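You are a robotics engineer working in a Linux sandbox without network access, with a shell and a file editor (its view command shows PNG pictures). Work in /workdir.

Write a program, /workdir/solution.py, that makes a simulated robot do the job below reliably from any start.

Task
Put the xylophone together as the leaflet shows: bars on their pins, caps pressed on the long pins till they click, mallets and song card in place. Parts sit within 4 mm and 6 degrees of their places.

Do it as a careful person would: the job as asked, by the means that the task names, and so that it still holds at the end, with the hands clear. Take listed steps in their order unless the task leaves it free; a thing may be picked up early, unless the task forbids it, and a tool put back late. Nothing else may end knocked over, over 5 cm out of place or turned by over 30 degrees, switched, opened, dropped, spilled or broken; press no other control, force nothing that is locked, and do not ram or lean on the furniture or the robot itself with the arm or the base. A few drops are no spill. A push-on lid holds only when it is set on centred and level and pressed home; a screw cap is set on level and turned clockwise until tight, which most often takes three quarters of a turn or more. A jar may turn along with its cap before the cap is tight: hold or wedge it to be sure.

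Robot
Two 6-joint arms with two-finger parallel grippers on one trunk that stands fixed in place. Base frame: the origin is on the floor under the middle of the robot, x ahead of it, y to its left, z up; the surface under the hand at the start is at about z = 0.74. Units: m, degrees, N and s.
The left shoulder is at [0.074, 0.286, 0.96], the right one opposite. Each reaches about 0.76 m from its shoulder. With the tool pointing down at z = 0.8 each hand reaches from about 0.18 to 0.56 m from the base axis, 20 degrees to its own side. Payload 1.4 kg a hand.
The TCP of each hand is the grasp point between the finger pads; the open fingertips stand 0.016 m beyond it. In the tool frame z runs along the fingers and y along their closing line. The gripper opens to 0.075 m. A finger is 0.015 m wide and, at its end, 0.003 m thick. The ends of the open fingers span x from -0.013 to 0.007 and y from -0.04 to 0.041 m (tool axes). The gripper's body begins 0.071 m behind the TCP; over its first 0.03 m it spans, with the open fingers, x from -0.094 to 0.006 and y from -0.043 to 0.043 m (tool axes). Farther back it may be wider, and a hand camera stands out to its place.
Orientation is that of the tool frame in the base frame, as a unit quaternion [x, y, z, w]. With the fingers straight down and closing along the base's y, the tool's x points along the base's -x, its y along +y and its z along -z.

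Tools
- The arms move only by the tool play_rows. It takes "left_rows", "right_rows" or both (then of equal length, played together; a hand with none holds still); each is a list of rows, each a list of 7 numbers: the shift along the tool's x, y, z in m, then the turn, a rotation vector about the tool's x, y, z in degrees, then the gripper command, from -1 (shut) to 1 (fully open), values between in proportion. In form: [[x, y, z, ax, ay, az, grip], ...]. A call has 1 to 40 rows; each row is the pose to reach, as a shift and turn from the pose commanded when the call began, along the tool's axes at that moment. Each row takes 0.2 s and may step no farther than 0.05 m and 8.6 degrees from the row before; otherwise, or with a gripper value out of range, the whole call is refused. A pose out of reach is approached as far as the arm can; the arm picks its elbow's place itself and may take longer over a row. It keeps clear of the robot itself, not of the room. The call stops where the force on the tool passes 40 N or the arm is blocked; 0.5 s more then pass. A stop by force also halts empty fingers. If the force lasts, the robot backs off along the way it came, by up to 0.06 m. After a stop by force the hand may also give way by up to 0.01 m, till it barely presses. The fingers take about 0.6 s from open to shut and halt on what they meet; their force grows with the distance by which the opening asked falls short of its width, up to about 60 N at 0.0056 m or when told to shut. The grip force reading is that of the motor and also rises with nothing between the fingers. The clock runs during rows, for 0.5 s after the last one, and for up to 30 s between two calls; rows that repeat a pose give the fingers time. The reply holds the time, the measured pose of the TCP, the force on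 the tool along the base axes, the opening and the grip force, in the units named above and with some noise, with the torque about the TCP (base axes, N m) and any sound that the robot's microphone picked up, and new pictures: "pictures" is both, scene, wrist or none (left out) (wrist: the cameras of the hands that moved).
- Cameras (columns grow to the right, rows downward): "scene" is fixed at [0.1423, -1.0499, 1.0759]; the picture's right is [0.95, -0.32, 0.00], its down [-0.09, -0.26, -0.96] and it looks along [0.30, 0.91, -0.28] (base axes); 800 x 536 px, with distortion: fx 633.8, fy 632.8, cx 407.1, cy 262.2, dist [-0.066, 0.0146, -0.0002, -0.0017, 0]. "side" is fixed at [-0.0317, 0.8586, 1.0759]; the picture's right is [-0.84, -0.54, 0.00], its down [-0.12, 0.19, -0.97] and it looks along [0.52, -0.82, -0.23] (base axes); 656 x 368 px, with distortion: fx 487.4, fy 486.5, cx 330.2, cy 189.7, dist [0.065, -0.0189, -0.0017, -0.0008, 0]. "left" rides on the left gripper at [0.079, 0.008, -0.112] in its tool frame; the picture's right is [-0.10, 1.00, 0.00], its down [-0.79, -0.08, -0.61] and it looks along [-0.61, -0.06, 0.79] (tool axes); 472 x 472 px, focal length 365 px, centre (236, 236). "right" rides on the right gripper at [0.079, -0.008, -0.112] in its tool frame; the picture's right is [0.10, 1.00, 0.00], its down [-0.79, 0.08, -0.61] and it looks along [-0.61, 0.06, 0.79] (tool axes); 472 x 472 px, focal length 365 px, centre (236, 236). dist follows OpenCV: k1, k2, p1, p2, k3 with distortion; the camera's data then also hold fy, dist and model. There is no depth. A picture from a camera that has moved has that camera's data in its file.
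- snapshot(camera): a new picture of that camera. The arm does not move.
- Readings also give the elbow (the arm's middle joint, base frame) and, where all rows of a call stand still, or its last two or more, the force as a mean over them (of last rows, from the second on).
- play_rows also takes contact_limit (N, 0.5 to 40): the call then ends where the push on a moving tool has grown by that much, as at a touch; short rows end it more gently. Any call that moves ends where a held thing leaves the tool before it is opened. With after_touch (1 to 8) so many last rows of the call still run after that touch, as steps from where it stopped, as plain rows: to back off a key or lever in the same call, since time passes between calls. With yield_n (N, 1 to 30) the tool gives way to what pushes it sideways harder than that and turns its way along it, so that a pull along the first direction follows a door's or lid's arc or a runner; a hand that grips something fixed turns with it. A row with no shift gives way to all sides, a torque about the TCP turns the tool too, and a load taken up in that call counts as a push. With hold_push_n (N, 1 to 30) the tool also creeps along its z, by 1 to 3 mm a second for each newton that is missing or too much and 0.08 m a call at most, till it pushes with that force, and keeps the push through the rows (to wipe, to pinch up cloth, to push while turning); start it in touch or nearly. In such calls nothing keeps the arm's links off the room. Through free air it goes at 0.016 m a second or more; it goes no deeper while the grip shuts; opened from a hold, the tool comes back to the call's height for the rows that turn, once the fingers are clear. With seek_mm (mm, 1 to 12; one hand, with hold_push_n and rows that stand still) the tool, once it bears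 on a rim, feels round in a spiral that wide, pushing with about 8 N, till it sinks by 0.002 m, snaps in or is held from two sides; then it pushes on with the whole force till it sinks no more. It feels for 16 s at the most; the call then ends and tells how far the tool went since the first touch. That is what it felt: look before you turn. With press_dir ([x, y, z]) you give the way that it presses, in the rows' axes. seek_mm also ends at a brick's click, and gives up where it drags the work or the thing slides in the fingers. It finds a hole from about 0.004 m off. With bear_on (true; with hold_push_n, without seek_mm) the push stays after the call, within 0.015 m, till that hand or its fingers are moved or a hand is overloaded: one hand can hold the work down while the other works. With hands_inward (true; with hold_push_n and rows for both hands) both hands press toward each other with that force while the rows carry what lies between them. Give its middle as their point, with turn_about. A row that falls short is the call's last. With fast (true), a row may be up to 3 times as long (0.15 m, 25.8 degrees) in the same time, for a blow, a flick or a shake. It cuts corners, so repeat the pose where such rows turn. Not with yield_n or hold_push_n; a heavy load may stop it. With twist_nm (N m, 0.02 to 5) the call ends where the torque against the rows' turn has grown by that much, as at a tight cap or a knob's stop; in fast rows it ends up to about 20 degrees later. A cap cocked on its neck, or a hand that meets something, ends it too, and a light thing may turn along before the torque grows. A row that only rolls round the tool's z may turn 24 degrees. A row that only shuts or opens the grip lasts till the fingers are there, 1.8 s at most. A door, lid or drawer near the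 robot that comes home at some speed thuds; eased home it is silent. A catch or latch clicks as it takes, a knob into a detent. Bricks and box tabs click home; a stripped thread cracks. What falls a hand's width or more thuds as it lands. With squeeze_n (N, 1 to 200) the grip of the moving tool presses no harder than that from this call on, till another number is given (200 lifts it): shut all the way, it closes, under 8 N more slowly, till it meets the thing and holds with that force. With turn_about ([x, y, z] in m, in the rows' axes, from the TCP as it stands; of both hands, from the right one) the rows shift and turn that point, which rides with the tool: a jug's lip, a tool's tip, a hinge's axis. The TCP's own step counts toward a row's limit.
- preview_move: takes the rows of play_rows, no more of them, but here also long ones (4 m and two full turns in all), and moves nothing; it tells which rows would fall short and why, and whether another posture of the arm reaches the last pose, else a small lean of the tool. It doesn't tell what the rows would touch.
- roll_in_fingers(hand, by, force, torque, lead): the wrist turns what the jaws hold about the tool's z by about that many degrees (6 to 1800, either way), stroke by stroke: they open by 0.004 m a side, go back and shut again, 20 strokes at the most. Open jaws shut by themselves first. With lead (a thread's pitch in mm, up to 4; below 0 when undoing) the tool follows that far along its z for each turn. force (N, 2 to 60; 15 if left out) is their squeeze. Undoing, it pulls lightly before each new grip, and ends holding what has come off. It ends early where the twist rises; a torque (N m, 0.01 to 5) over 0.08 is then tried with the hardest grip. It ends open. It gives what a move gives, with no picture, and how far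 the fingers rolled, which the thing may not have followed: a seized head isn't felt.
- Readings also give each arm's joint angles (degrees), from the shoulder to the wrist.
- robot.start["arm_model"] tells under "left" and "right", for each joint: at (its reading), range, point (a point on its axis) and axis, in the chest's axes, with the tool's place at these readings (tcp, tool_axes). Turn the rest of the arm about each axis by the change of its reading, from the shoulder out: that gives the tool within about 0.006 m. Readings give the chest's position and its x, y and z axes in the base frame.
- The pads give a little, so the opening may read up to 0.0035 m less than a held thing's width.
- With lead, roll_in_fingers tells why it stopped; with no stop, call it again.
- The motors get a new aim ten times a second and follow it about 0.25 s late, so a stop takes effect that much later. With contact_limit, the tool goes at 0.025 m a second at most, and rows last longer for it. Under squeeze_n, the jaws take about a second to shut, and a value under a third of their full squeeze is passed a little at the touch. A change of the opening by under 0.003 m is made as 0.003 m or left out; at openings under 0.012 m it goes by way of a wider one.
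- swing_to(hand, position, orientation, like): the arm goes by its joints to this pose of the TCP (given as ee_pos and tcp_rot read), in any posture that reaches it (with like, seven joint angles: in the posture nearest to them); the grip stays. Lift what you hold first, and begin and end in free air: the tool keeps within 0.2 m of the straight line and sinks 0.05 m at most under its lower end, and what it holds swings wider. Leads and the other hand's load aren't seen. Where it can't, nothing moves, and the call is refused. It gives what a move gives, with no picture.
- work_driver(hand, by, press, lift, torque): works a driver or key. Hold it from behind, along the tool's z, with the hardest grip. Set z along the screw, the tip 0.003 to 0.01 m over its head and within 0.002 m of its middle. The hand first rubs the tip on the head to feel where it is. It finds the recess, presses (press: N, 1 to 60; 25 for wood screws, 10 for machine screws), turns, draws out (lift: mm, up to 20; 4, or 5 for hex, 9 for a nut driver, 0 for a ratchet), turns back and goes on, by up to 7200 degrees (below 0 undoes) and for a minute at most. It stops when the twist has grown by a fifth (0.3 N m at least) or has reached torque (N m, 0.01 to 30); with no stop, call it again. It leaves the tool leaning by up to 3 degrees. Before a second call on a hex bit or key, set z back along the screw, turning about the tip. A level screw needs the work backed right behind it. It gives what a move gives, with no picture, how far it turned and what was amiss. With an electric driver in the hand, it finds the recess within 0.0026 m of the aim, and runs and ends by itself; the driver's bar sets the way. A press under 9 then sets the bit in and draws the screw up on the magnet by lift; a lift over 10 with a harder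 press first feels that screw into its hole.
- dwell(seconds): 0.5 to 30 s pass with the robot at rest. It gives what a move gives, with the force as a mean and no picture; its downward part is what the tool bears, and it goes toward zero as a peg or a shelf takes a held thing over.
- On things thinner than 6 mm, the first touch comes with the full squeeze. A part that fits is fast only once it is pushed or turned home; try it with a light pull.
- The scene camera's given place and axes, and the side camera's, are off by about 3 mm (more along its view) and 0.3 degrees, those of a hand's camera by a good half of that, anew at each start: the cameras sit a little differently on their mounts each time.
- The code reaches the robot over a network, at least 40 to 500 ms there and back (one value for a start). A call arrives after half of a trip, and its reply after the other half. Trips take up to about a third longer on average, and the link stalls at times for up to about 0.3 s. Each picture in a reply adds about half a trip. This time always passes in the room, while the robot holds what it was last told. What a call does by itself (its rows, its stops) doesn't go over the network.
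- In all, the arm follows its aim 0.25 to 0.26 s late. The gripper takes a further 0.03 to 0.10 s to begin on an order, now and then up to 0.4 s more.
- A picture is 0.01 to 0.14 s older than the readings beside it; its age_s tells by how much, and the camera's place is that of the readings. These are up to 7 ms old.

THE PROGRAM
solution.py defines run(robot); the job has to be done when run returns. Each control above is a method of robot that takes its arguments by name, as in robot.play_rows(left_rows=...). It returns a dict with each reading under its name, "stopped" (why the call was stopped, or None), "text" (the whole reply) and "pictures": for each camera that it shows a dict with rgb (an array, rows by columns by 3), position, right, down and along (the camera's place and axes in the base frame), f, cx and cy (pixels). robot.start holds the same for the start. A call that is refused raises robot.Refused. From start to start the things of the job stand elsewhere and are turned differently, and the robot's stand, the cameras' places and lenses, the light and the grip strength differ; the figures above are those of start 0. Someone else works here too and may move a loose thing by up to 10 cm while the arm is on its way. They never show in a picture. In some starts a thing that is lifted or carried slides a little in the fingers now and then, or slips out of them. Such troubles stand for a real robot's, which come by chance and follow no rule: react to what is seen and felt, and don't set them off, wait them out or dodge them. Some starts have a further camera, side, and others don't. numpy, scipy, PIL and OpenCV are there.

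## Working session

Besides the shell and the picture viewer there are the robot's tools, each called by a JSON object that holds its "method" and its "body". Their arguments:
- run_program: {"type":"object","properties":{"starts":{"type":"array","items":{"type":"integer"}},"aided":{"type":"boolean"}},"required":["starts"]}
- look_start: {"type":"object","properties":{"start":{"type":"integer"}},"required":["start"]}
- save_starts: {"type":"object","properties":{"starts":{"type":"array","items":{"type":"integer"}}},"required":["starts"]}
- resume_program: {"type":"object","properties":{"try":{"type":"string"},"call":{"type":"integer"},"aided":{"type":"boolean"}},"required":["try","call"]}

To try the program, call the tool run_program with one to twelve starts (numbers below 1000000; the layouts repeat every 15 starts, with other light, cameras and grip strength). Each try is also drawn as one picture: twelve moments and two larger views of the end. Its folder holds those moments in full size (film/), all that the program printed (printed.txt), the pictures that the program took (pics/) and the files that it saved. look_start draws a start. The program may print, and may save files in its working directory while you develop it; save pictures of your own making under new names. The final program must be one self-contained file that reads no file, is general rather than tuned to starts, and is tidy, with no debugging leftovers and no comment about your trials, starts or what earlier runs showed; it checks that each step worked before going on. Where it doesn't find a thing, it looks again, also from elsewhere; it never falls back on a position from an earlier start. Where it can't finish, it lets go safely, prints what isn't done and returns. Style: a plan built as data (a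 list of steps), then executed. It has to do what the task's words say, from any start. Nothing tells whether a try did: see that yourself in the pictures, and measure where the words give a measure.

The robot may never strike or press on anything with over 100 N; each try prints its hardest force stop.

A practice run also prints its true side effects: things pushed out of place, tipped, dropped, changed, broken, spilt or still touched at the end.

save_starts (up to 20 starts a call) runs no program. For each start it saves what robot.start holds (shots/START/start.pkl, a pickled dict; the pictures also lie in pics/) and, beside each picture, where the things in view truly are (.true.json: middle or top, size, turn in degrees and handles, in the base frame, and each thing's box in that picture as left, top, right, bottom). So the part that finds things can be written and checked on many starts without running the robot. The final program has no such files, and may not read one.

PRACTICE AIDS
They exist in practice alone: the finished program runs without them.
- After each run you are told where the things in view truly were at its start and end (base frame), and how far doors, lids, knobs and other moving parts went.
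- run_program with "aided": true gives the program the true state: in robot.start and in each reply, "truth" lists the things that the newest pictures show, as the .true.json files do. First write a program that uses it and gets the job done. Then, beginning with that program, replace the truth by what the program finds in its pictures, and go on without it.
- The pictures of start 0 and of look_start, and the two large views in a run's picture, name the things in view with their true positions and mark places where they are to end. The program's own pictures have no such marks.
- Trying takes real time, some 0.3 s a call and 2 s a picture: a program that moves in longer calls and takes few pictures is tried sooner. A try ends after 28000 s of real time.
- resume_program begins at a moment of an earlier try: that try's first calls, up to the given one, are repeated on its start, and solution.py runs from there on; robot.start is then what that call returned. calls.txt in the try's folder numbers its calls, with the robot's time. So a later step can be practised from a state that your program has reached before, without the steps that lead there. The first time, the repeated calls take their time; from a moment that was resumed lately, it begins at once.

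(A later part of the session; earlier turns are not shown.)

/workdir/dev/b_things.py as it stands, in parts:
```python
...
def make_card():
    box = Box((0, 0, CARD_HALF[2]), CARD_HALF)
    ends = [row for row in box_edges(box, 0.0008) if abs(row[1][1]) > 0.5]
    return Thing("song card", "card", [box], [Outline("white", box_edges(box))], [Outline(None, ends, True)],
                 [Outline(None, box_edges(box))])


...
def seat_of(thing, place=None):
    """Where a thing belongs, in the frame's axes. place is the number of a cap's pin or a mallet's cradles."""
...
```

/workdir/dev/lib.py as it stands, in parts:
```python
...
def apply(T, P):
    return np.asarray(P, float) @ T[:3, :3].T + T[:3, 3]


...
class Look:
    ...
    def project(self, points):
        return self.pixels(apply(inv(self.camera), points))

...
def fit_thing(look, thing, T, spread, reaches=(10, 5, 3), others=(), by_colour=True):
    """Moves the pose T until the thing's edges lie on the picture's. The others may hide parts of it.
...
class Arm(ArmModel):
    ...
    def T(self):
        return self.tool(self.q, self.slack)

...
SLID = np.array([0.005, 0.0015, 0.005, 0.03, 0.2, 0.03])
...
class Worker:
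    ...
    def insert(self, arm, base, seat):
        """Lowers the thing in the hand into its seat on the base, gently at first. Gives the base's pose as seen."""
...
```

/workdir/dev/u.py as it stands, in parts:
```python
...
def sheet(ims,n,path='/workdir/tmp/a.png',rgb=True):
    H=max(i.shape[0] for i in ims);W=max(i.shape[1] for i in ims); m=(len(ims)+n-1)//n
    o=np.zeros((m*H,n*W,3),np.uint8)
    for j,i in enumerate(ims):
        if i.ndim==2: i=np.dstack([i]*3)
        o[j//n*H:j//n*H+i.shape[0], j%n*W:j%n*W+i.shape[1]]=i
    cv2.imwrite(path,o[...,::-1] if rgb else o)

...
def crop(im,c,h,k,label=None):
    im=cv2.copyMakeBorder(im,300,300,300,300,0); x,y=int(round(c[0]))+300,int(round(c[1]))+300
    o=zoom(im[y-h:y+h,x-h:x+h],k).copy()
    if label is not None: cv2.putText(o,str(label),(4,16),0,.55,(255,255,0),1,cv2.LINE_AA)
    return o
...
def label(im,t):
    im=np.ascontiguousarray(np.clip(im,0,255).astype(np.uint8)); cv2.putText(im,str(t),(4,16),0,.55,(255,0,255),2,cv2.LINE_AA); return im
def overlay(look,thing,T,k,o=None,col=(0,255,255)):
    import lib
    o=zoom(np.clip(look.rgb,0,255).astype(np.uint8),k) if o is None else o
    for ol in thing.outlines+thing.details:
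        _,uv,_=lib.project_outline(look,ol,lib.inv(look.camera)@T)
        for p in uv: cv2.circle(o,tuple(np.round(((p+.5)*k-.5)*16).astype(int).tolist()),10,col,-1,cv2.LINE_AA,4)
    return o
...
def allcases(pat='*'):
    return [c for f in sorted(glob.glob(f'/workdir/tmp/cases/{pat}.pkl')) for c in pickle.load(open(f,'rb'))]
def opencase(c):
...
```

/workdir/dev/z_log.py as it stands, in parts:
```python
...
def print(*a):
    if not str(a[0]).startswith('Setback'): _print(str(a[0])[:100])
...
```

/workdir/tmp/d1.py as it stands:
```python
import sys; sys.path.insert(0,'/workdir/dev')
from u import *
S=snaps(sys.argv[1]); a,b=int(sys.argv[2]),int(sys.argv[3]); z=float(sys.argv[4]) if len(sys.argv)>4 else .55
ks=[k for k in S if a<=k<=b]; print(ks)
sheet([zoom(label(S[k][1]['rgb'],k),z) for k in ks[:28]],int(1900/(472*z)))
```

View /workdir/tmp/a.png

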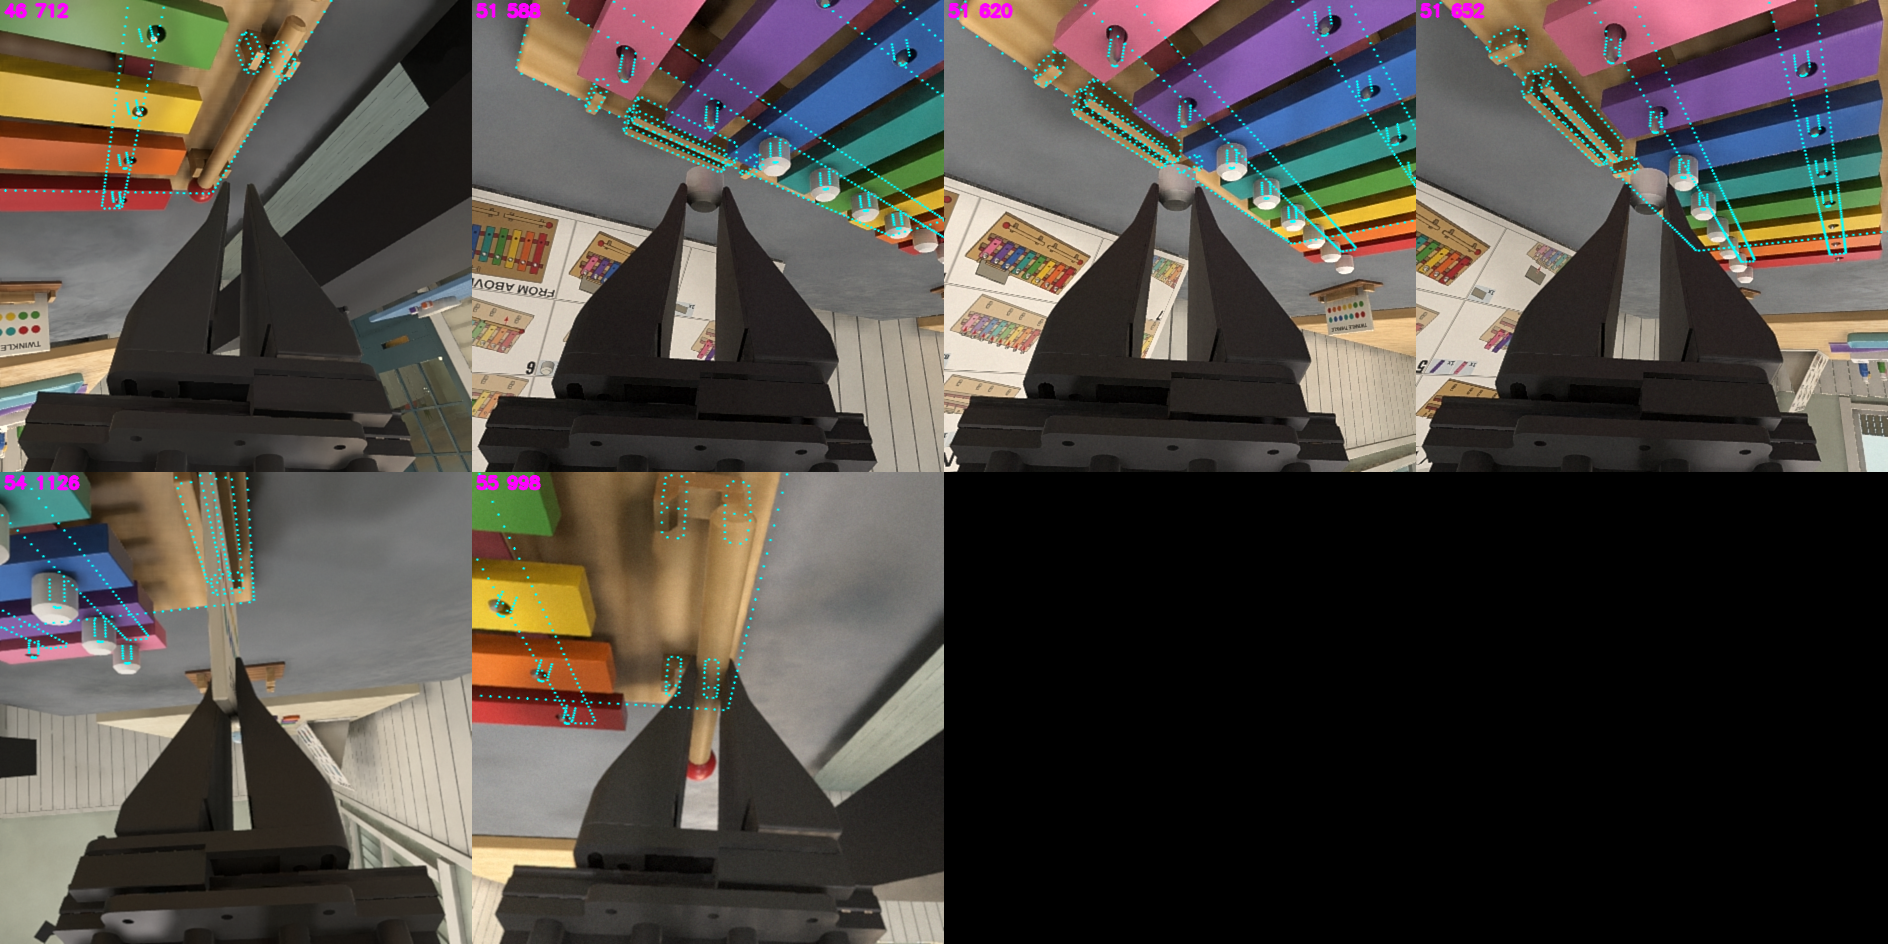

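```bash
cd /workdir; awk '$1>=955 && $1<=1130' runs/012_start54/notes.txt | cut -c1-170; python tmp/d1.py 012_start54 960 1126 0.6
```

```text
957 base 49/0.73(32/42) [ 0.4 -0.6 -0.6 -0.1  0.  -0.3]
957 SEATED mallet 2 38/0.78c(38/49) [-0.6  0.4  0.  -0.  -0.   0.7]
957 base 56/0.97(29/43) [-0.8 -2.5 -0.6 -0.  -0.  -0. ]
957 SEATED mallet 2 None None
957 base 34/1.00(31/45) [-1.3  1.1 -0.6  0.  -0.1 -0. ]
957 SEATED mallet 2 24/0.53c(24/45) [ 2.7 -0.8  0.2  0.   0.   0.5]
957 saved lay the second mallet in its cradles 1720
957 GRASP song card left [0.5465 0.6345 0.7461] tilt 45 cost 4.3 to [0.5553 0.0405 0.7538]
960 sight song card 63/0.76(10/10) [ 0.8  1.4  0.6  0.3  0.1 -0.1]
964 shut 0.0031 [-2.8  2.6 -0.   0.   0.2  0.1]
965 held song card 50/0.77c(50/65) [-3.3  2.4 -0.2 -0.5 -0.2  0.8] 53/0.83c(53/64) [-7.3  1.6 -2.  -0.8  7.6  2.1]
968 held song card 55/0.83c(55/66) [-0.9  2.6  0.1 -0.2 -0.1  0.4] 54/0.81c(54/67) [-1.6  2.5  2.1 -0.2  2.8  0.6]
968 base 27/1.00(62/87) [-0.9  0.2 -0.4  0.1  0.1 -0. ]
970 held song card 54/0.82c(54/66) [-0.9  2.7  0.1 -0.2  0.2  0.5] 57/0.85c(57/67) [-1.7  2.4  1.7 -0.2  4.9  0.8]
970 base 28/1.00(42/61) [-0.1 -0.4  0.6  0.1  0.1  0.1]
970 line 5.01 0.33 0.61
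981 poise 11 0.55 0.21 [-0.    0.84  0.   -0.19  0.    0.29]
982 held song card 60/0.90c(60/67) [-0.9  2.7  0.1 -0.2  0.2  0.4] 61/0.91c(61/67) [-1.3  2.5  2.  -0.2  1.7  0.5]
982 base 27/1.00(45/53) [-0.4  0.1 -0.1  0.1  0.1 -0. ]
982 line 0.65 0.16 0.86
983 lowered [-0.9 -1.   6.5 -1.2  0.9 -0. ]
984 TRY song card (0, 0) 1.5 [-2.2 -0.3  1.  -0.2  0.7  0.1]
985 TRY song card (0, 0) 3 [-2.1 -0.7  0.1 -0.3  0.7  0. ]
995 base 34/0.97(49/61) [ 1.2 -0.3  0.3  0.   0.1 -0.1]
995 SEATED song card None None
995 base 11/1.00(50/66) [ 1.3  0.5 -0.1 -0.   0.1  0.1]
995 SEATED song card 38/0.55c(38/69) [ 2.8  6.2  0.1  0.1 -0.  -0. ]
995 base 20/1.00(33/56) [-0.3  0.5 -0.6 -0.   0.   0.1]
995 SEATED song card 66/0.75(5/10) [ 1.4  6.2  0.4 -0.   0.  -0.1]
995 SETBACK stand the song card in its slot the song card does not lie right in its seat
995 GRASP song card left [0.5614 0.0398 0.754 ] tilt 38 cost 4.4 to [0.5552 0.042  0.7538]
998 sight song card 83/0.73c(83/113) [-0.7  0.2  0.  -0.  -0.   0.3]
1002 shut 0.0031 [-0.2 -4.2 -0.7  1.   0.3 -0.9]
1003 held song card 40/0.70c(40/57) [-1.2  0.2 -0.2 -0.1 -0.5  0.1] 36/0.64c(36/56) [-1.   0.8 -0.   0.4 -0.9 -0.1]
1006 held song card None None 36/0.53c(36/68) [ 5.8  0.5  3.1  0.2 11.   0. ]
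1006 base 29/0.97(67/96) [ 2.1  0.   0.3  0.1  0.  -0.2]
1008 held song card 35/0.57c(35/61) [ 3.2 -1.   0.4  0.   1.  -0.1] 37/0.61c(37/61) [ 0.8 -0.   0.7  1.   4.3 -1.1]
1008 base 32/1.00(54/81) [ 0.5 -0.5 -0.4  0.1  0.1 -0.1]
1008 line 6.84 0.27 0.46
1014 poise 6 0.68 0.22 [0.02 0.28 0.   0.06 0.   0.31]
1015 held song card 42/0.74c(42/57) [-0.2 -4.3 -0.2  0.7 -0.2 -0.3] 35/0.58c(35/60) [ 0.4  0.1  1.1  1.2  2.2 -1.8]
1015 base 31/0.97(67/92) [-0.9  0.4  0.   0.1  0.1  0.2]
1015 line 6.7 0.67 0.66
1019 held song card 41/0.69c(41/59) [ 1.8  0.4  0.3  0.9  0.7 -0.1] 33/0.70c(33/47) [-3.4 -0.1  0.3  0.7 -8.4  0.2]
1019 base 33/0.97(51/90) [ 0.7 -0.9  0.9  0.1  0.1 -0.4]
1019 line 7.75 0.26 -0.01
1022 held song card None None None None
1022 base 31/0.97(54/85) [-1.7  1.  -0.4  0.   0.1  0.2]
1022 line 2.18 0.33 0.84
1027 poise 5 0.62 0.06 [ 0.06  0.75  0.   -0.07  0.    0.15]
1028 lowered [-1.5 -0.3 11.2 -1.5  0.7 -0. ]
1029 TRY song card (0, 0) 1.5 [-1.1 -0.3 11.3 -0.   0.2 -0. ]
1029 MISS song card
1033 held song card 47/0.82c(47/57) [-0.2 -4.4 -0.3  0.7 -0.2 -0.6] None None
1033 base 31/1.00(74/93) [ 0.7  0.4  0.4  0.1  0.  -0.1]
1033 line 5.73 0.55 1.05
1041 poise 8 0.54 0.05 [ 0.05  1.03  0.    0.03  0.   -0.  ]
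1042 held song card 36/0.58c(36/62) [ 4.5  0.6  0.4 -1.1  1.5  0.7] 42/0.65c(42/65) [ 0.9 -0.   1.4 -1.6 11.   1.2]
1042 base 10/0.83(63/104) [ 0.1 -1.5 -0.3  0.   0.1  0.1]
1042 line 11.49 0.11 0.48
1047 poise 5 0.38 0.23 [ 0.03  0.39  0.   -0.07  0.    0.34]
1048 held song card None None 37/0.60c(37/62) [ 2.2  0.8  1.1 -1.5  4.6  0. ]
1048 base 30/0.97(43/76) [-1.6  1.2 -0.1  0.  -0.   0. ]
1048 line 1.75 0.28 0.41
1053 poise 5 0.57 0.07 [0.04 0.28 0.   0.05 0.   0.13]
1054 held song card 35/0.58c(35/60) [ 3.3  0.6  0.4 -0.2  1.2 -0.6] 40/0.65c(40/62) [ 1.8  0.6  1.  -0.2  5.6 -0.6]
1054 base 30/0.97(52/81) [-0.4 -0.2  0.1  0.   0.   0. ]
1054 line 1.48 0.42 0.34
1061 poise 7 0.75 0.03 [ 0.08  0.77  0.   -0.08  0.    0.06]
1062 lowered [-1.9 -1.4  9.9  0.4  0.8  0.1]
1063 TRY song card (0, 0) 1.5 [-2.5 -0.9  9.1  0.   0.8  0.1]
1064 TRY song card (0, 0) 3 [-1.7 -1.6  8.9 -0.2  0.1  0.2]
1064 MISS song card
1068 held song card 35/0.56c(35/62) [ 5.4  0.6  0.7  0.4  1.9 -0.3] None None
1068 base 32/0.94(55/86) [ 1.   0.2  0.2  0.   0.1 -0.1]
1068 line 8.02 0.44 0.36
1080 poise 12 0.1 0.1 [-0.    0.63  0.   -0.04  0.    0.12]
1081 held song card 49/0.86c(49/57) [-0.2 -4.5 -0.3  0.6 -0.3 -0.3] 42/0.61c(42/69) [ 6.7  0.   4.4  1.4 10.7 -1. ]
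1081 base 30/1.00(68/83) [-1.5 -0.3 -0.6 -0.   0.1  0.1]
1081 line 10.05 0.24 1.37
1085 held song card 51/0.89c(51/57) [-0.4 -4.3 -0.3  0.8 -0.  -0.8] 34/0.56c(34/61) [ 0.4  2.4  0.2 -1.   4.   1. ]
1085 base 31/1.00(75/88) [ 2.2 -0.5  0.7  0.1  0.  -0.2]
1085 line 2.72 0.47 0.68
1088 held song card 48/0.84c(48/57) [-0.3 -4.2 -0.3  0.8  0.1 -0.8] 29/0.53c(29/55) [-1.8  0.3 -0.1  0.3 -3.3 -0.2]
1088 base 32/0.97(68/84) [-0.6  0.5 -0.   0.   0.   0.1]
1088 line 0.69 0.08 0.68
1089 lowered [ 0.9 -0.3  8.9 -0.5 -1.5  0. ]
1090 TRY song card (1.5, 0) 1.5 [-1.4 -0.2  6.1 -0.2  0.2  0.3]
1091 TRY song card (1.5, 0) 3 [-1.1 -0.6 -1.  -0.1  0.2  0.2]
1101 base 33/0.97(43/61) [ 1.  -0.1  0.2  0.   0.1  0.1]
1101 SEATED song card 54/0.63c(54/86) [3.1 6.9 0.7 0.2 0.  0. ]
1101 base 11/1.00(50/65) [ 0.5  0.9  0.1 -0.   0.1  0.3]
1101 SEATED song card 41/0.59c(41/70) [ 2.6  6.4 -0.1  0.1 -0.  -0.2]
1101 base 19/1.00(37/52) [-0.6  0.8 -0.4  0.   0.   0.2]
1101 SEATED song card 69/0.81(4/10) [-0.6  6.4  0.1  0.   0.1  0.1]
1101 SETBACK stand the song card in its slot the song card does not lie right in its seat
1101 GRASP song card left [0.5612 0.0384 0.7539] tilt 45 cost 4.5 to [0.5548 0.0411 0.7538]
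1104 sight song card 57/0.83(7/10) [-3.  -0.2  0.  -0.1 -0.1  1.2]
1109 shut 0.0031 [ 1.9 -3.9  0.2  1.1  0.3 -0.9]
1110 held song card 29/0.52c(29/56) [-0.3  0.8  0.1  0.5 -0.1  0.8] 16/0.57c(16/28) [-1.7  0.7 -1.   0.1 25.5  1.3]
1113 held song card 46/0.79c(46/58) [-0.9 -4.  -0.1  1.1 -0.3 -0.9] 39/0.52c(39/75) [ 9.8 -2.2  6.7  3.5 35.8  2. ]
1113 base 20/0.95(37/53) [ 0.3 -0.5 -0.2  0.   0.  -0.2]
1115 held song card None None 31/0.55c(31/56) [-0.4  1.6  0.1  0.2  2.   0.5]
1115 base 25/1.00(38/60) [0.7 0.1 0.5 0.1 0.  0.1]
1115 line 3.84 0.1 0.77
1120 poise 5 0.56 0.07 [ 0.02  0.75  0.   -0.15  0.    0.13]
1121 held song card None None None None
1121 base 24/1.00(26/40) [0.4 0.6 0.9 0.1 0.  0.1]
1121 line 0.95 0.15 0.65
1125 poise 4 0.6 0.17 [0.   0.47 0.   0.05 0.   0.25]
1126 held song card 32/0.57c(32/56) [ 0.6  2.7 -0.1 -1.4  0.   1.1] 39/0.67c(39/58) [-0.2  2.4  1.4 -1.6  4.8  1.4]
1126 SLID song card
1126 base None None
1126 SETBACK stand the song card in its slot the frame is not where it was
[960, 965, 968, 970, 982, 990, 992, 995, 998, 1003, 1006, 1008, 1015, 1019, 1022, 1030, 1033, 1042, 1048, 1054, 1065, 1068, 1081, 1085, 1088, 1096, 1098, 1101, 1104, 1110, 1113, 1115, 1121, 1126]
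```

View /workdir/tmp/a.png

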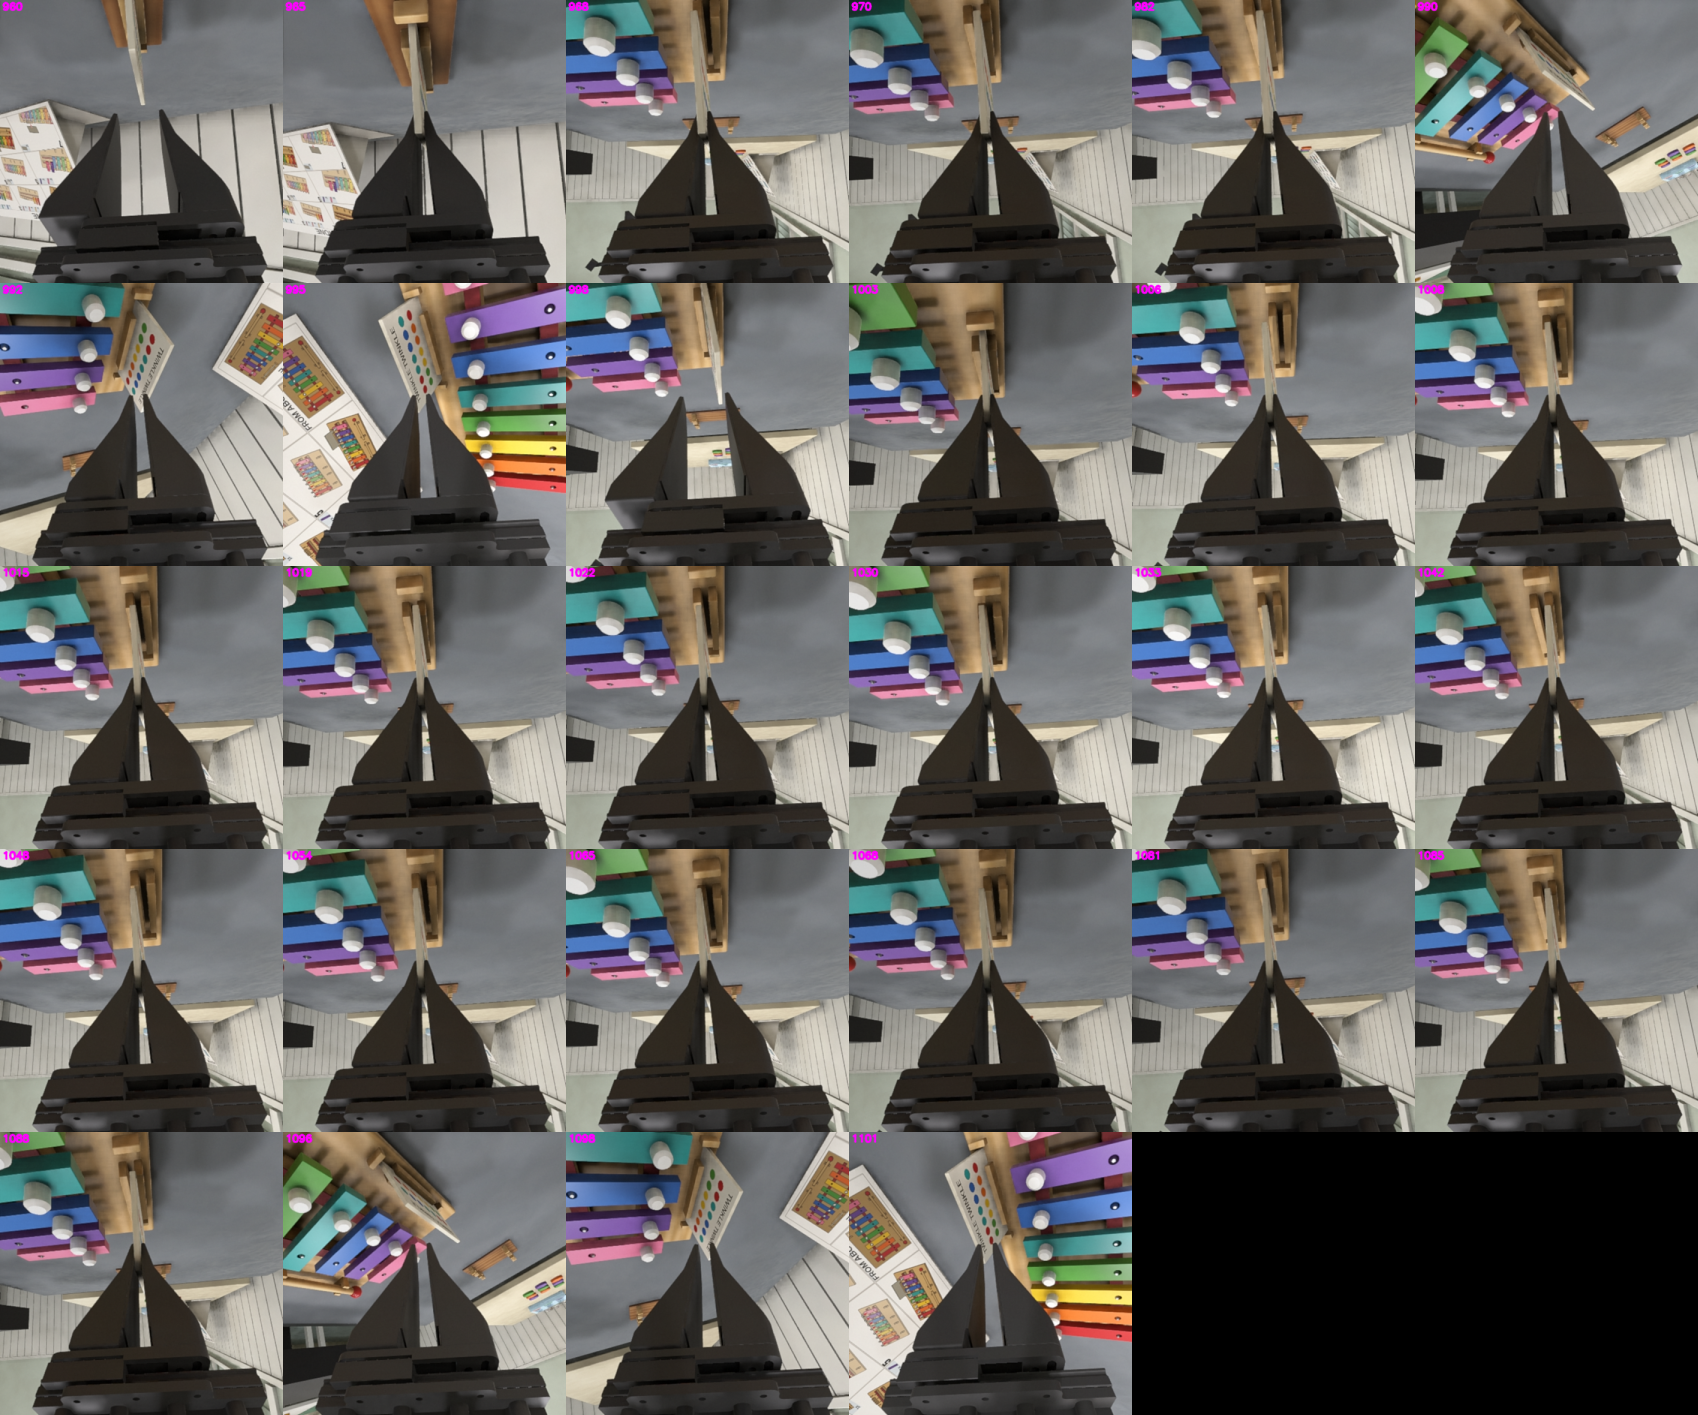

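```bash
cd /workdir; cat > tmp/h5.py <<'E'
import sys; sys.path.insert(0,'/workdir/dev')
from u import *; import lib
C=allcases('012_start54'); ims=[]
for call in (982,990,992,995,1096,1101):
    c=[c for c in C if c['call']==call and c['what']=='base'][0]
    look,fr,os=opencase(c); f=lib.fit_thing(look,fr,c['T'],c['spread'],(10,5,3,2),os)
    card=lib.make_card(); T=f.T@lib.seat_of(card); k=3
    o=overlay(look,fr,f.T,k); o=overlay(look,card,T,k,o,(255,0,255))
    uv=look.project(lib.apply(T,[(0,0,.025)]))[0]
    ims.append(label(crop(o,uv*k,300,1),call))
sheet(ims,3)
E
python tmp/h5.py
```

```text
(no output)
```

View /workdir/tmp/a.png

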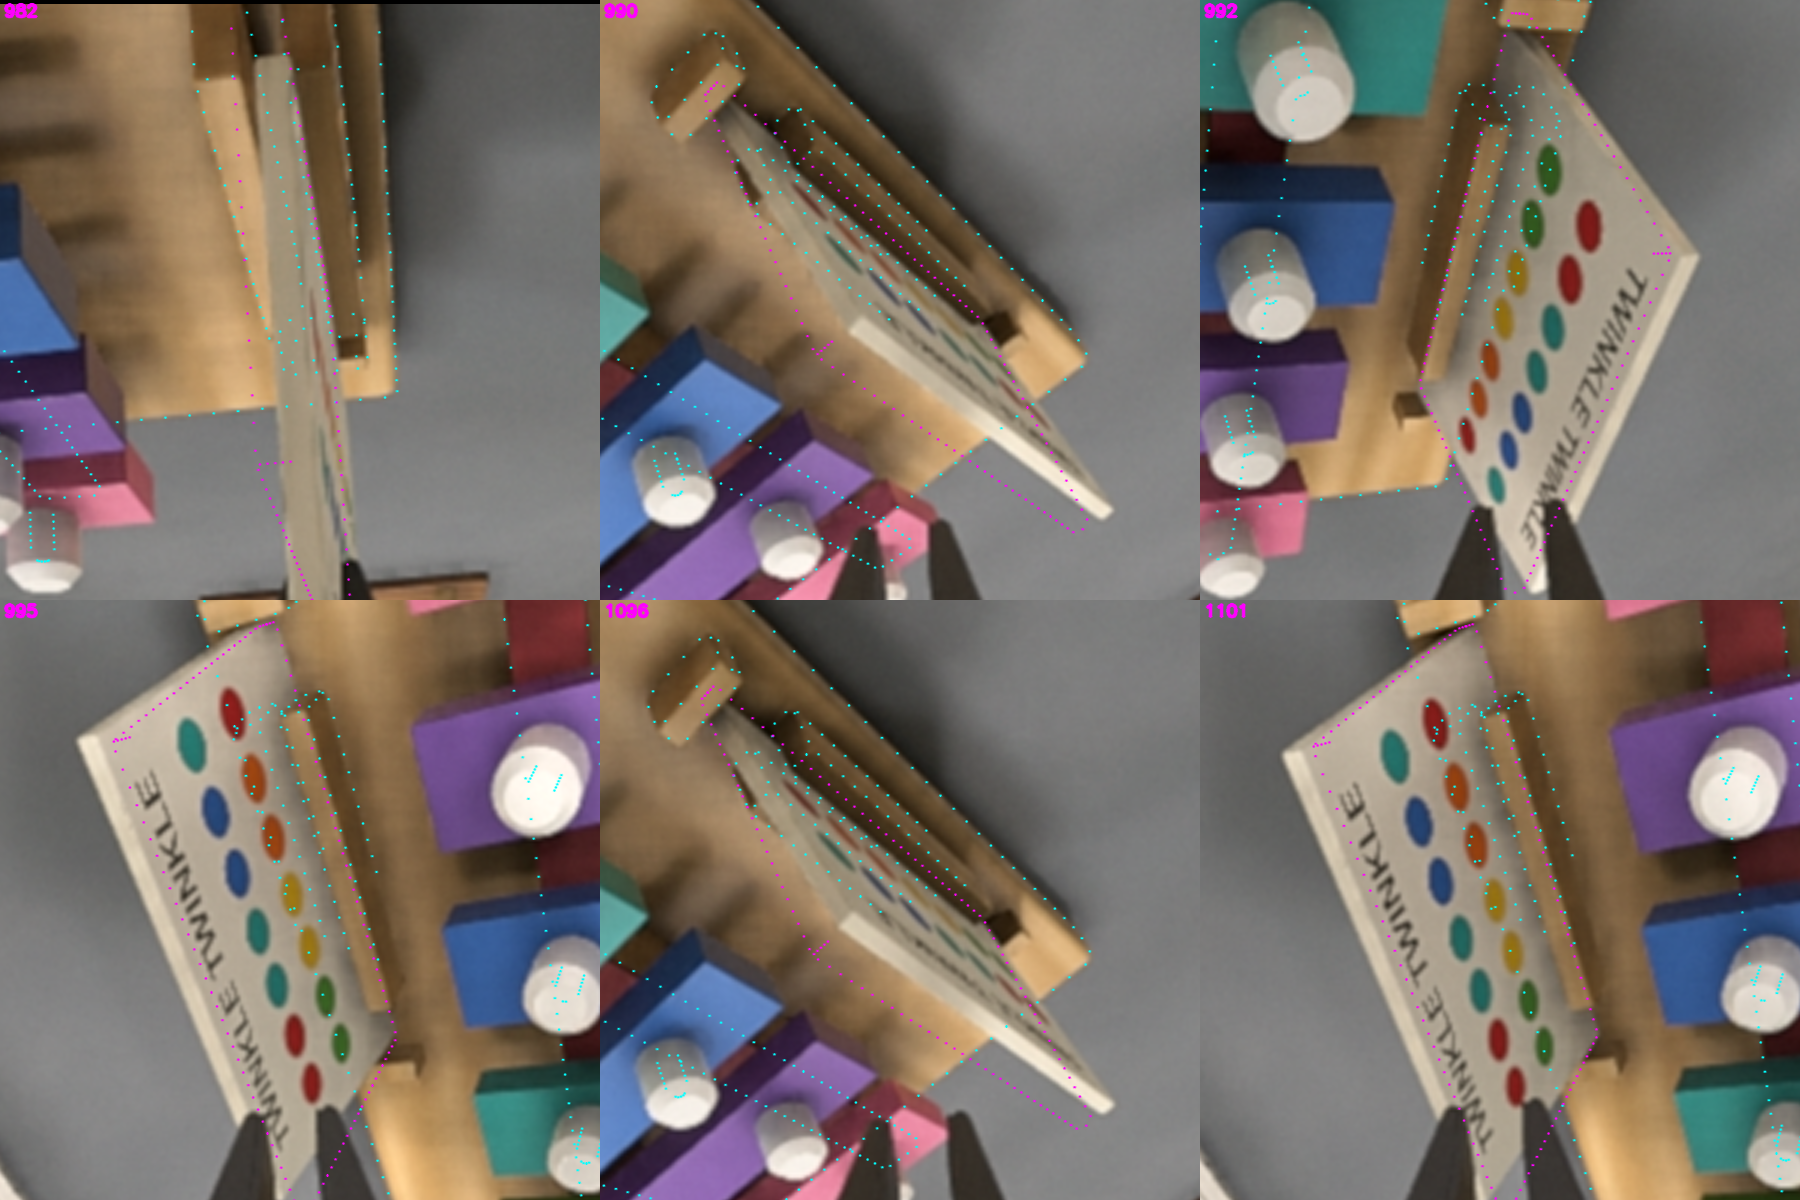

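```bash
cd /workdir; ls runs/012_start45 | head -50 | tr '\n' ' '; echo; cat runs/012_start45/printed.txt | tail -5 | cut -c1-300; for s in 45 46 47 50 52 53 56; do echo == $s; grep -A400 "GRASP song" runs/012_start$s/notes.txt | grep "GRASP\|shut\|TRY\|SEATED\|SETB\|UNSEEN\|MISS" | cut -c1-130; done
```

```text
calls.txt film film.png log.pkl.gz notes.txt pics printed.txt solution.py state_190.pkl state_217.pkl state_258.pkl state_290.pkl state_318.pkl state_344.pkl state_384.pkl state_415.pkl state_544.pkl state_571.pkl state_598.pkl state_641.pkl state_678.pkl state_712.pkl state_743.pkl state_778.pkl state_804.pkl state_839.pkl state_85.pkl state_895.pkl state_972.pkl 
The xylophone is put together.
== 45
895 GRASP song card left [0.5708 0.4888 0.7463] tilt 30 cost 1.2 to [ 0.48   -0.0486  0.7538]
902 shut 0.0032 [ 1.5 -0.2  1.5  0.5  0.5 -0.2]
925 TRY song card (0, 0) 1.5 [-1.3 -1.5 -0.6 -0.6  0.4 -0. ]
926 TRY song card (0, 0) 3 [-1.7 -1.5 -1.7 -0.5  0.4  0. ]
935 SEATED song card 55/0.67c(55/82) [-2.6  5.4  0.4 -0.2 -0.  -0.7]
935 SEATED song card 69/0.61c(69/113) [-2.1  2.5  2.7 -0.2 -0.  -0.1]
935 SEATED song card 80/0.91c(80/88) [-1.2  5.4  0.7 -0.1  0.1  0.1]
935 SETBACK stand the song card in its slot the song card does not lie right in its seat
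935 GRASP song card right [ 0.4857 -0.0455  0.7545] tilt 10 cost 0.4 to [ 0.4807 -0.0479  0.7538]
943 shut 0.0032 [ 1.9  2.7 -0.8 -1.4  0.6  0.6]
961 TRY song card (0, 0) 1.5 [-1.5  0.5 -0.4  0.4  0.4  0. ]
962 TRY song card (0, 0) 3 [-1.4  0.3 -0.9  0.4  0.4  0.1]
972 SEATED song card 103/0.84c(103/123) [ 0.5  0.3 -0.3  0.  -0.   0.2]
972 SEATED song card 93/0.76c(93/123) [ 0.7  0.7  0.  -0.1 -0.   0.2]
972 SEATED song card 58/0.97c(58/60) [ 0.8  0.4 -0.1 -0.   0.   0.2]
== 46
733 GRASP song card left [0.4121 0.4247 0.7461] tilt 30 cost 1.2 to [ 0.4804 -0.0484  0.7534]
740 shut 0.0032 [-0.3  0.3 -0.9  0.1  0.6 -0.1]
754 TRY song card (0, 0) 1.5 [-1.6  0.5  3.3  0.1  0.4  0. ]
755 TRY song card (0, 0) 3 [-1.2 -0.7  0.2 -0.1  0.1 -0.1]
764 SEATED song card 50/0.60c(50/83) [-1.4 -6.7 -0.1 -0.  -0.  -0.1]
764 SEATED song card 77/0.69c(77/112) [-0.7 -2.2  0.5  0.1 -0.  -0.3]
764 SEATED song card 56/0.62c(56/90) [ 0.3 -1.9  0.4  0.  -0.  -0. ]
== 47
788 GRASP song card left [0.5166 0.6306 0.7461] tilt 30 cost 2.1 to [0.5162 0.0841 0.7538]
796 shut 0.0032 [-1.8 -0.3 -1.2  0.1  0.3  0. ]
807 TRY song card (0, 0) 1.5 [-1.3 -0.1  3.5 -0.   0.4  0.2]
808 TRY song card (0, 0) 3 [-1.6 -0.   0.2 -0.   0.4  0.2]
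817 SEATED song card 37/0.59c(37/63) [3.4 0.3 0.3 0.1 0.  0.9]
817 SEATED song card 91/0.78c(91/116) [ 0.3 -1.8  0.2  0.   0.1 -0.1]
817 SEATED song card 52/0.72c(52/72) [ 0.3 -1.1 -0.7  0.1 -0.  -0.3]
== 50
736 GRASP song card left [0.5661 0.5455 0.746 ] tilt 30 cost 1.3 to [ 0.4758 -0.0369  0.7538]
744 shut 0.0032 [ 1.9 -0.4  0.5  0.3  0.8 -0.2]
763 TRY song card (0, 0) 1.5 [-1.9 -0.4  0.1 -0.5  0.7  0.1]
764 TRY song card (0, 0) 3 [-1.9 -0.3 -0.7 -0.2  0.5  0.1]
774 SEATED song card 47/0.57c(47/83) [2.8 0.4 0.2 0.1 0.  0.3]
774 SEATED song card 61/0.84(5/5) [ 0.2 -0.4 -0.2  0.1 -0.1 -0.4]
774 SEATED song card 54/0.93c(54/58) [-0.  -0.4 -0.1  0.   0.   0.2]
== 52
1143 GRASP song card left [0.5123 0.5354 0.746 ] tilt 20 cost 0.9 to [ 0.4974 -0.0006  0.7538]
1152 shut 0.0034 [-1.   0.9  0.2 -0.3  0.5 -0. ]
1175 TRY song card (0, 0) 1.5 [-0.6  0.8  4.3 -0.2  0.2  0.1]
1176 TRY song card (0, 0) 3 [-0.6  0.8  1.9 -0.1  0.1  0.1]
1185 SEATED song card None None
1185 SEATED song card 64/0.66c(64/97) [ 2.4  3.6  2.1 -0.1  0.1  0.2]
1185 SEATED song card 37/0.58c(37/64) [ 1.7  2.4  0.2 -0.  -0.  -0. ]
1185 SETBACK stand the song card in its slot the song card does not lie right in its seat
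1185 GRASP song card right [ 0.5003 -0.0021  0.755 ] tilt 20 cost 1.3 to [ 0.4973 -0.0001  0.7538]
1197 shut 0.0034 [ 3.   2.6  0.7 -1.2  0.6  0.5]
1227 TRY song card (0, 0) 1.5 [-2.8 -0.2  7.2  0.   0.8 -0.2]
1228 TRY song card (0, 0) 3 [-2.  -0.1  5.4  0.   0.7 -0.1]
1237 SEATED song card 44/0.64c(44/69) [ 0.  -1.5  0.5  0.   0.  -0.3]
1237 SEATED song card None None
1237 SEATED song card 41/0.63c(41/65) [-1.4  1.8 -0.3 -0.1  0.   2. ]
== 53
1089 GRASP song card left [0.5107 0.5618 0.7463] tilt 20 cost 0.6 to [ 0.477  -0.0092  0.7538]
1099 shut 0.0032 [ 5.1  0.8  2.6  0.   1.3 -0.3]
1115 TRY song card (0, 0) 1.5 [-0.8 -0.3  1.7 -0.4 -0.3  0.3]
1116 TRY song card (0, 0) 3 [-1.  -0.3 -0.  -0.4 -0.2  0.1]
1126 SEATED song card 56/0.64c(56/88) [-2.5 -6.8 -0.6  0.1 -0.  -0.3]
1126 SEATED song card 65/0.87c(65/75) [-1.3  5.8  0.6  0.1  0.1 -0. ]
1126 SEATED song card 54/0.79c(54/68) [-4.1 -1.4 -0.3  0.2 -0.  -0. ]
== 56
895 GRASP song card left [0.5816 0.4958 0.746 ] tilt 30 cost 0.9 to [0.4985 0.196  0.7538]
904 shut 0.0031 [-2.3 -1.2 -0.9  0.  -0.3 -0. ]
918 TRY song card (0, 0) 1.5 [-3.5  1.3  3.9  0.1  0.9 -0.1]
919 TRY song card (0, 0) 3 [-4.   1.8 -1.1  0.4  1.  -0. ]
928 SEATED song card 43/0.61c(43/70) [-1.3  1.1 -0.3  0.  -0.   0.1]
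928 SEATED song card 61/0.77(5/5) [-1.8 -0.1 -0.3 -0.  -0.   0. ]
928 SEATED song card 74/0.72(9/10) [-1.4  0.8  0.6 -0.1 -0.   0.3]
```

```bash
cd /workdir; cat > tmp/h6.py <<'E'
import re,glob,numpy as np
for d in sorted(glob.glob('runs/012_*')):
    last=None; out=[]
    for l in open(d+'/notes.txt'):
        w=l.split()
        if len(w)<3: continue
        v=[np.array(x.split(),float) for x in re.findall(r'\[(.*?)\]',l)] if w[1] in('TRY','lowered','SEATED','held','shut') else []
        if w[1]=='GRASP':
            if out: print(d[-2:],head,last,'|',*out)
            out=[]; head=' '.join(w[:5])+' '+l.split('tilt')[1][:3]; slid=''
        if w[1]=='SLID': head+=' SLID'
        if w[1]=='lowered': low=v[0][:3]
        if w[1]=='TRY': last=f'{low} {v[0][:3]}'
        if w[1]=='SEATED' and w[2]=='mallet': out.append(v[0][:3] if v else None)
    if out: print(d[-2:],head,last,'|',*out)
E
python tmp/h6.py
```

```text
45 804 GRASP mallet 1 right  8  [ 2.5 -2.1  5.6] [ 1.7 -0.9  0.8] | [0.4 0.1 0. ] [ 0.3 -0.6 -1.3] [ 3.7 -1.6  0.2]
45 839 GRASP mallet 2 right  2  SLID SLID [ 0.4 -1.3  7.5] [ 1.2 -0.8  4.2] | None [ 2.3 -1.1  0.2] [0.6 0.1 0.4]
46 651 GRASP mallet 1 right  8  SLID [0.8 0.1 7.1] [ 0.5 -0.6  4. ] | [-2.4  0.3  0.2] [-2.5 -0.  -0.9] None
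46 686 GRASP mallet 2 right  32 [-2.2 -0.2  4.6] [-2.4  0.5 -0. ] | [-1.1  0.7  0.2] [-3.   0.9 -0.7] [-2.3 -0.2  0.1]
47 696 GRASP mallet 2 right  8  SLID [ 2.3 -0.8  5.1] [ 1.   0.1 -0.1] | [-0.5 -0.   0.1] [0.1 0.  0.3] [-0.3  0.2 -1.3]
47 725 GRASP mallet 1 right  32 SLID SLID [-1.1 -0.7  5.5] [-0.9 -0.8  3.2] | [3.  0.1 0.5] [ 0.   0.5 -0.1] [7.  0.3 0. ]
47 757 GRASP mallet 1 left  10 SLID [-0.2  0.1  8.6] [0.5 0.9 1.1] | [0.2 0.5 0.3] [0.  0.4 0. ] [2.1 0.1 0.1]
49 638 GRASP mallet 1 left  8  SLID [2.2 1.1 7.3] [2.7 0.5 3.6] | [ 2.9 -0.1  0.4] [ 3.1  0.7 -0.2] [3.1 1.  0.7]
49 672 GRASP mallet 1 left  10 SLID [ 0.1 -1.   9.4] [-0.4 -0.9  3. ] | [-4.5 -1.2  0.2] [-4.4 -0.6  0.2] [-4.4 -0.4  0.6]
49 708 GRASP mallet 1 left  0  [3.6 0.2 6.8] [-1.5 -0.4 -0.2] | [-1.1 -1.5  0.3] [-0.7 -0.8 -0.1] [-1.  -0.4  0.7]
49 976 GRASP mallet 2 left  12 SLID [-1.4 -0.2  5.1] [-6.2 -0.1  0.2] | [-3.4 -0.8  0. ] [-5.4 -0.6 -0.1] [-6.6 -1.6  0.1]
50 650 GRASP mallet 2 right  8  SLID [ 2.6 -1.3  6.5] [ 1.7 -0.8  0.4] | [ 1.2 -1.1 -0. ] [ 0.6 -0.8  0.4] [ 0.  -1.  -0.1]
50 705 GRASP mallet 1 right  12 [-2.3  1.1  1.4] [-1.4  0.7 -1.2] | [ 0.5 -0.1 -0. ] [2.8 0.5 0.1] [-1.1  0.8 -0.1]
52 1047 GRASP mallet 1 right  8  [ 3.3 -0.9  4.3] [1.6 0.1 0.8] | [-0.2  0.1  0.1] [-0.4  0.6 -1.3] [0.  0.1 0. ]
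52 1084 GRASP mallet 2 right  22 SLID [-3.2 -0.1  0.1] [-4.2  0.7 -1.3] | None [0.7 0.5 0. ] [-3.6  0.4 -0.3]
53 983 GRASP mallet 2 right  8  SLID SLID [ 0.7 -0.9  7.4] [ 0.5 -1.2  3.8] | [ 0.2 -0.9  0.1] [-0.7 -0.3 -0.3] None
53 1014 GRASP mallet 1 left  2  SLID [-0.4 -1.5 11.8] [ 0.1 -0.6  4.7] | [-4.  -0.1  0.1] [-2.8 -0.5  0.4] [-0.1 -1.4  0.3]
54 887 GRASP mallet 1 right  8  [ 2.2 -1.9  4.7] [ 1.1 -0.5  0.9] | [2.1 0.8 0.3] [ 2.5  0.8 -0.1] [ 2.4  0.3 -1.2]
54 915 GRASP mallet 2 left  8  [0.7 1.8 6.6] [0.2 1.1 0.2] | [-0.6  0.4  0. ] None [ 2.7 -0.8  0.2]
55 908 GRASP mallet 1 right  2  [ 0.9 -1.6  6.1] [-2.3  0.4 -0.2] | [-1.7  1.1  0.2] [-2.5  1.  -1. ] None
56 781 GRASP mallet 2 right  22 SLID SLID [-0.3 -1.4  4. ] [-1.6 -1.8  3.7] | [-0.3 -0.5 -0.1] [0.  0.2 0.1] [ 2.5  0.5 -0.5]
56 859 GRASP mallet 1 right  8  SLID [-0.7 -0.3  8.3] [-0.4 -0.1  3.3] | [-5.3 -0.7  0.5] [-1.7  0.5  0.3] [0.  0.6 0.3]
```

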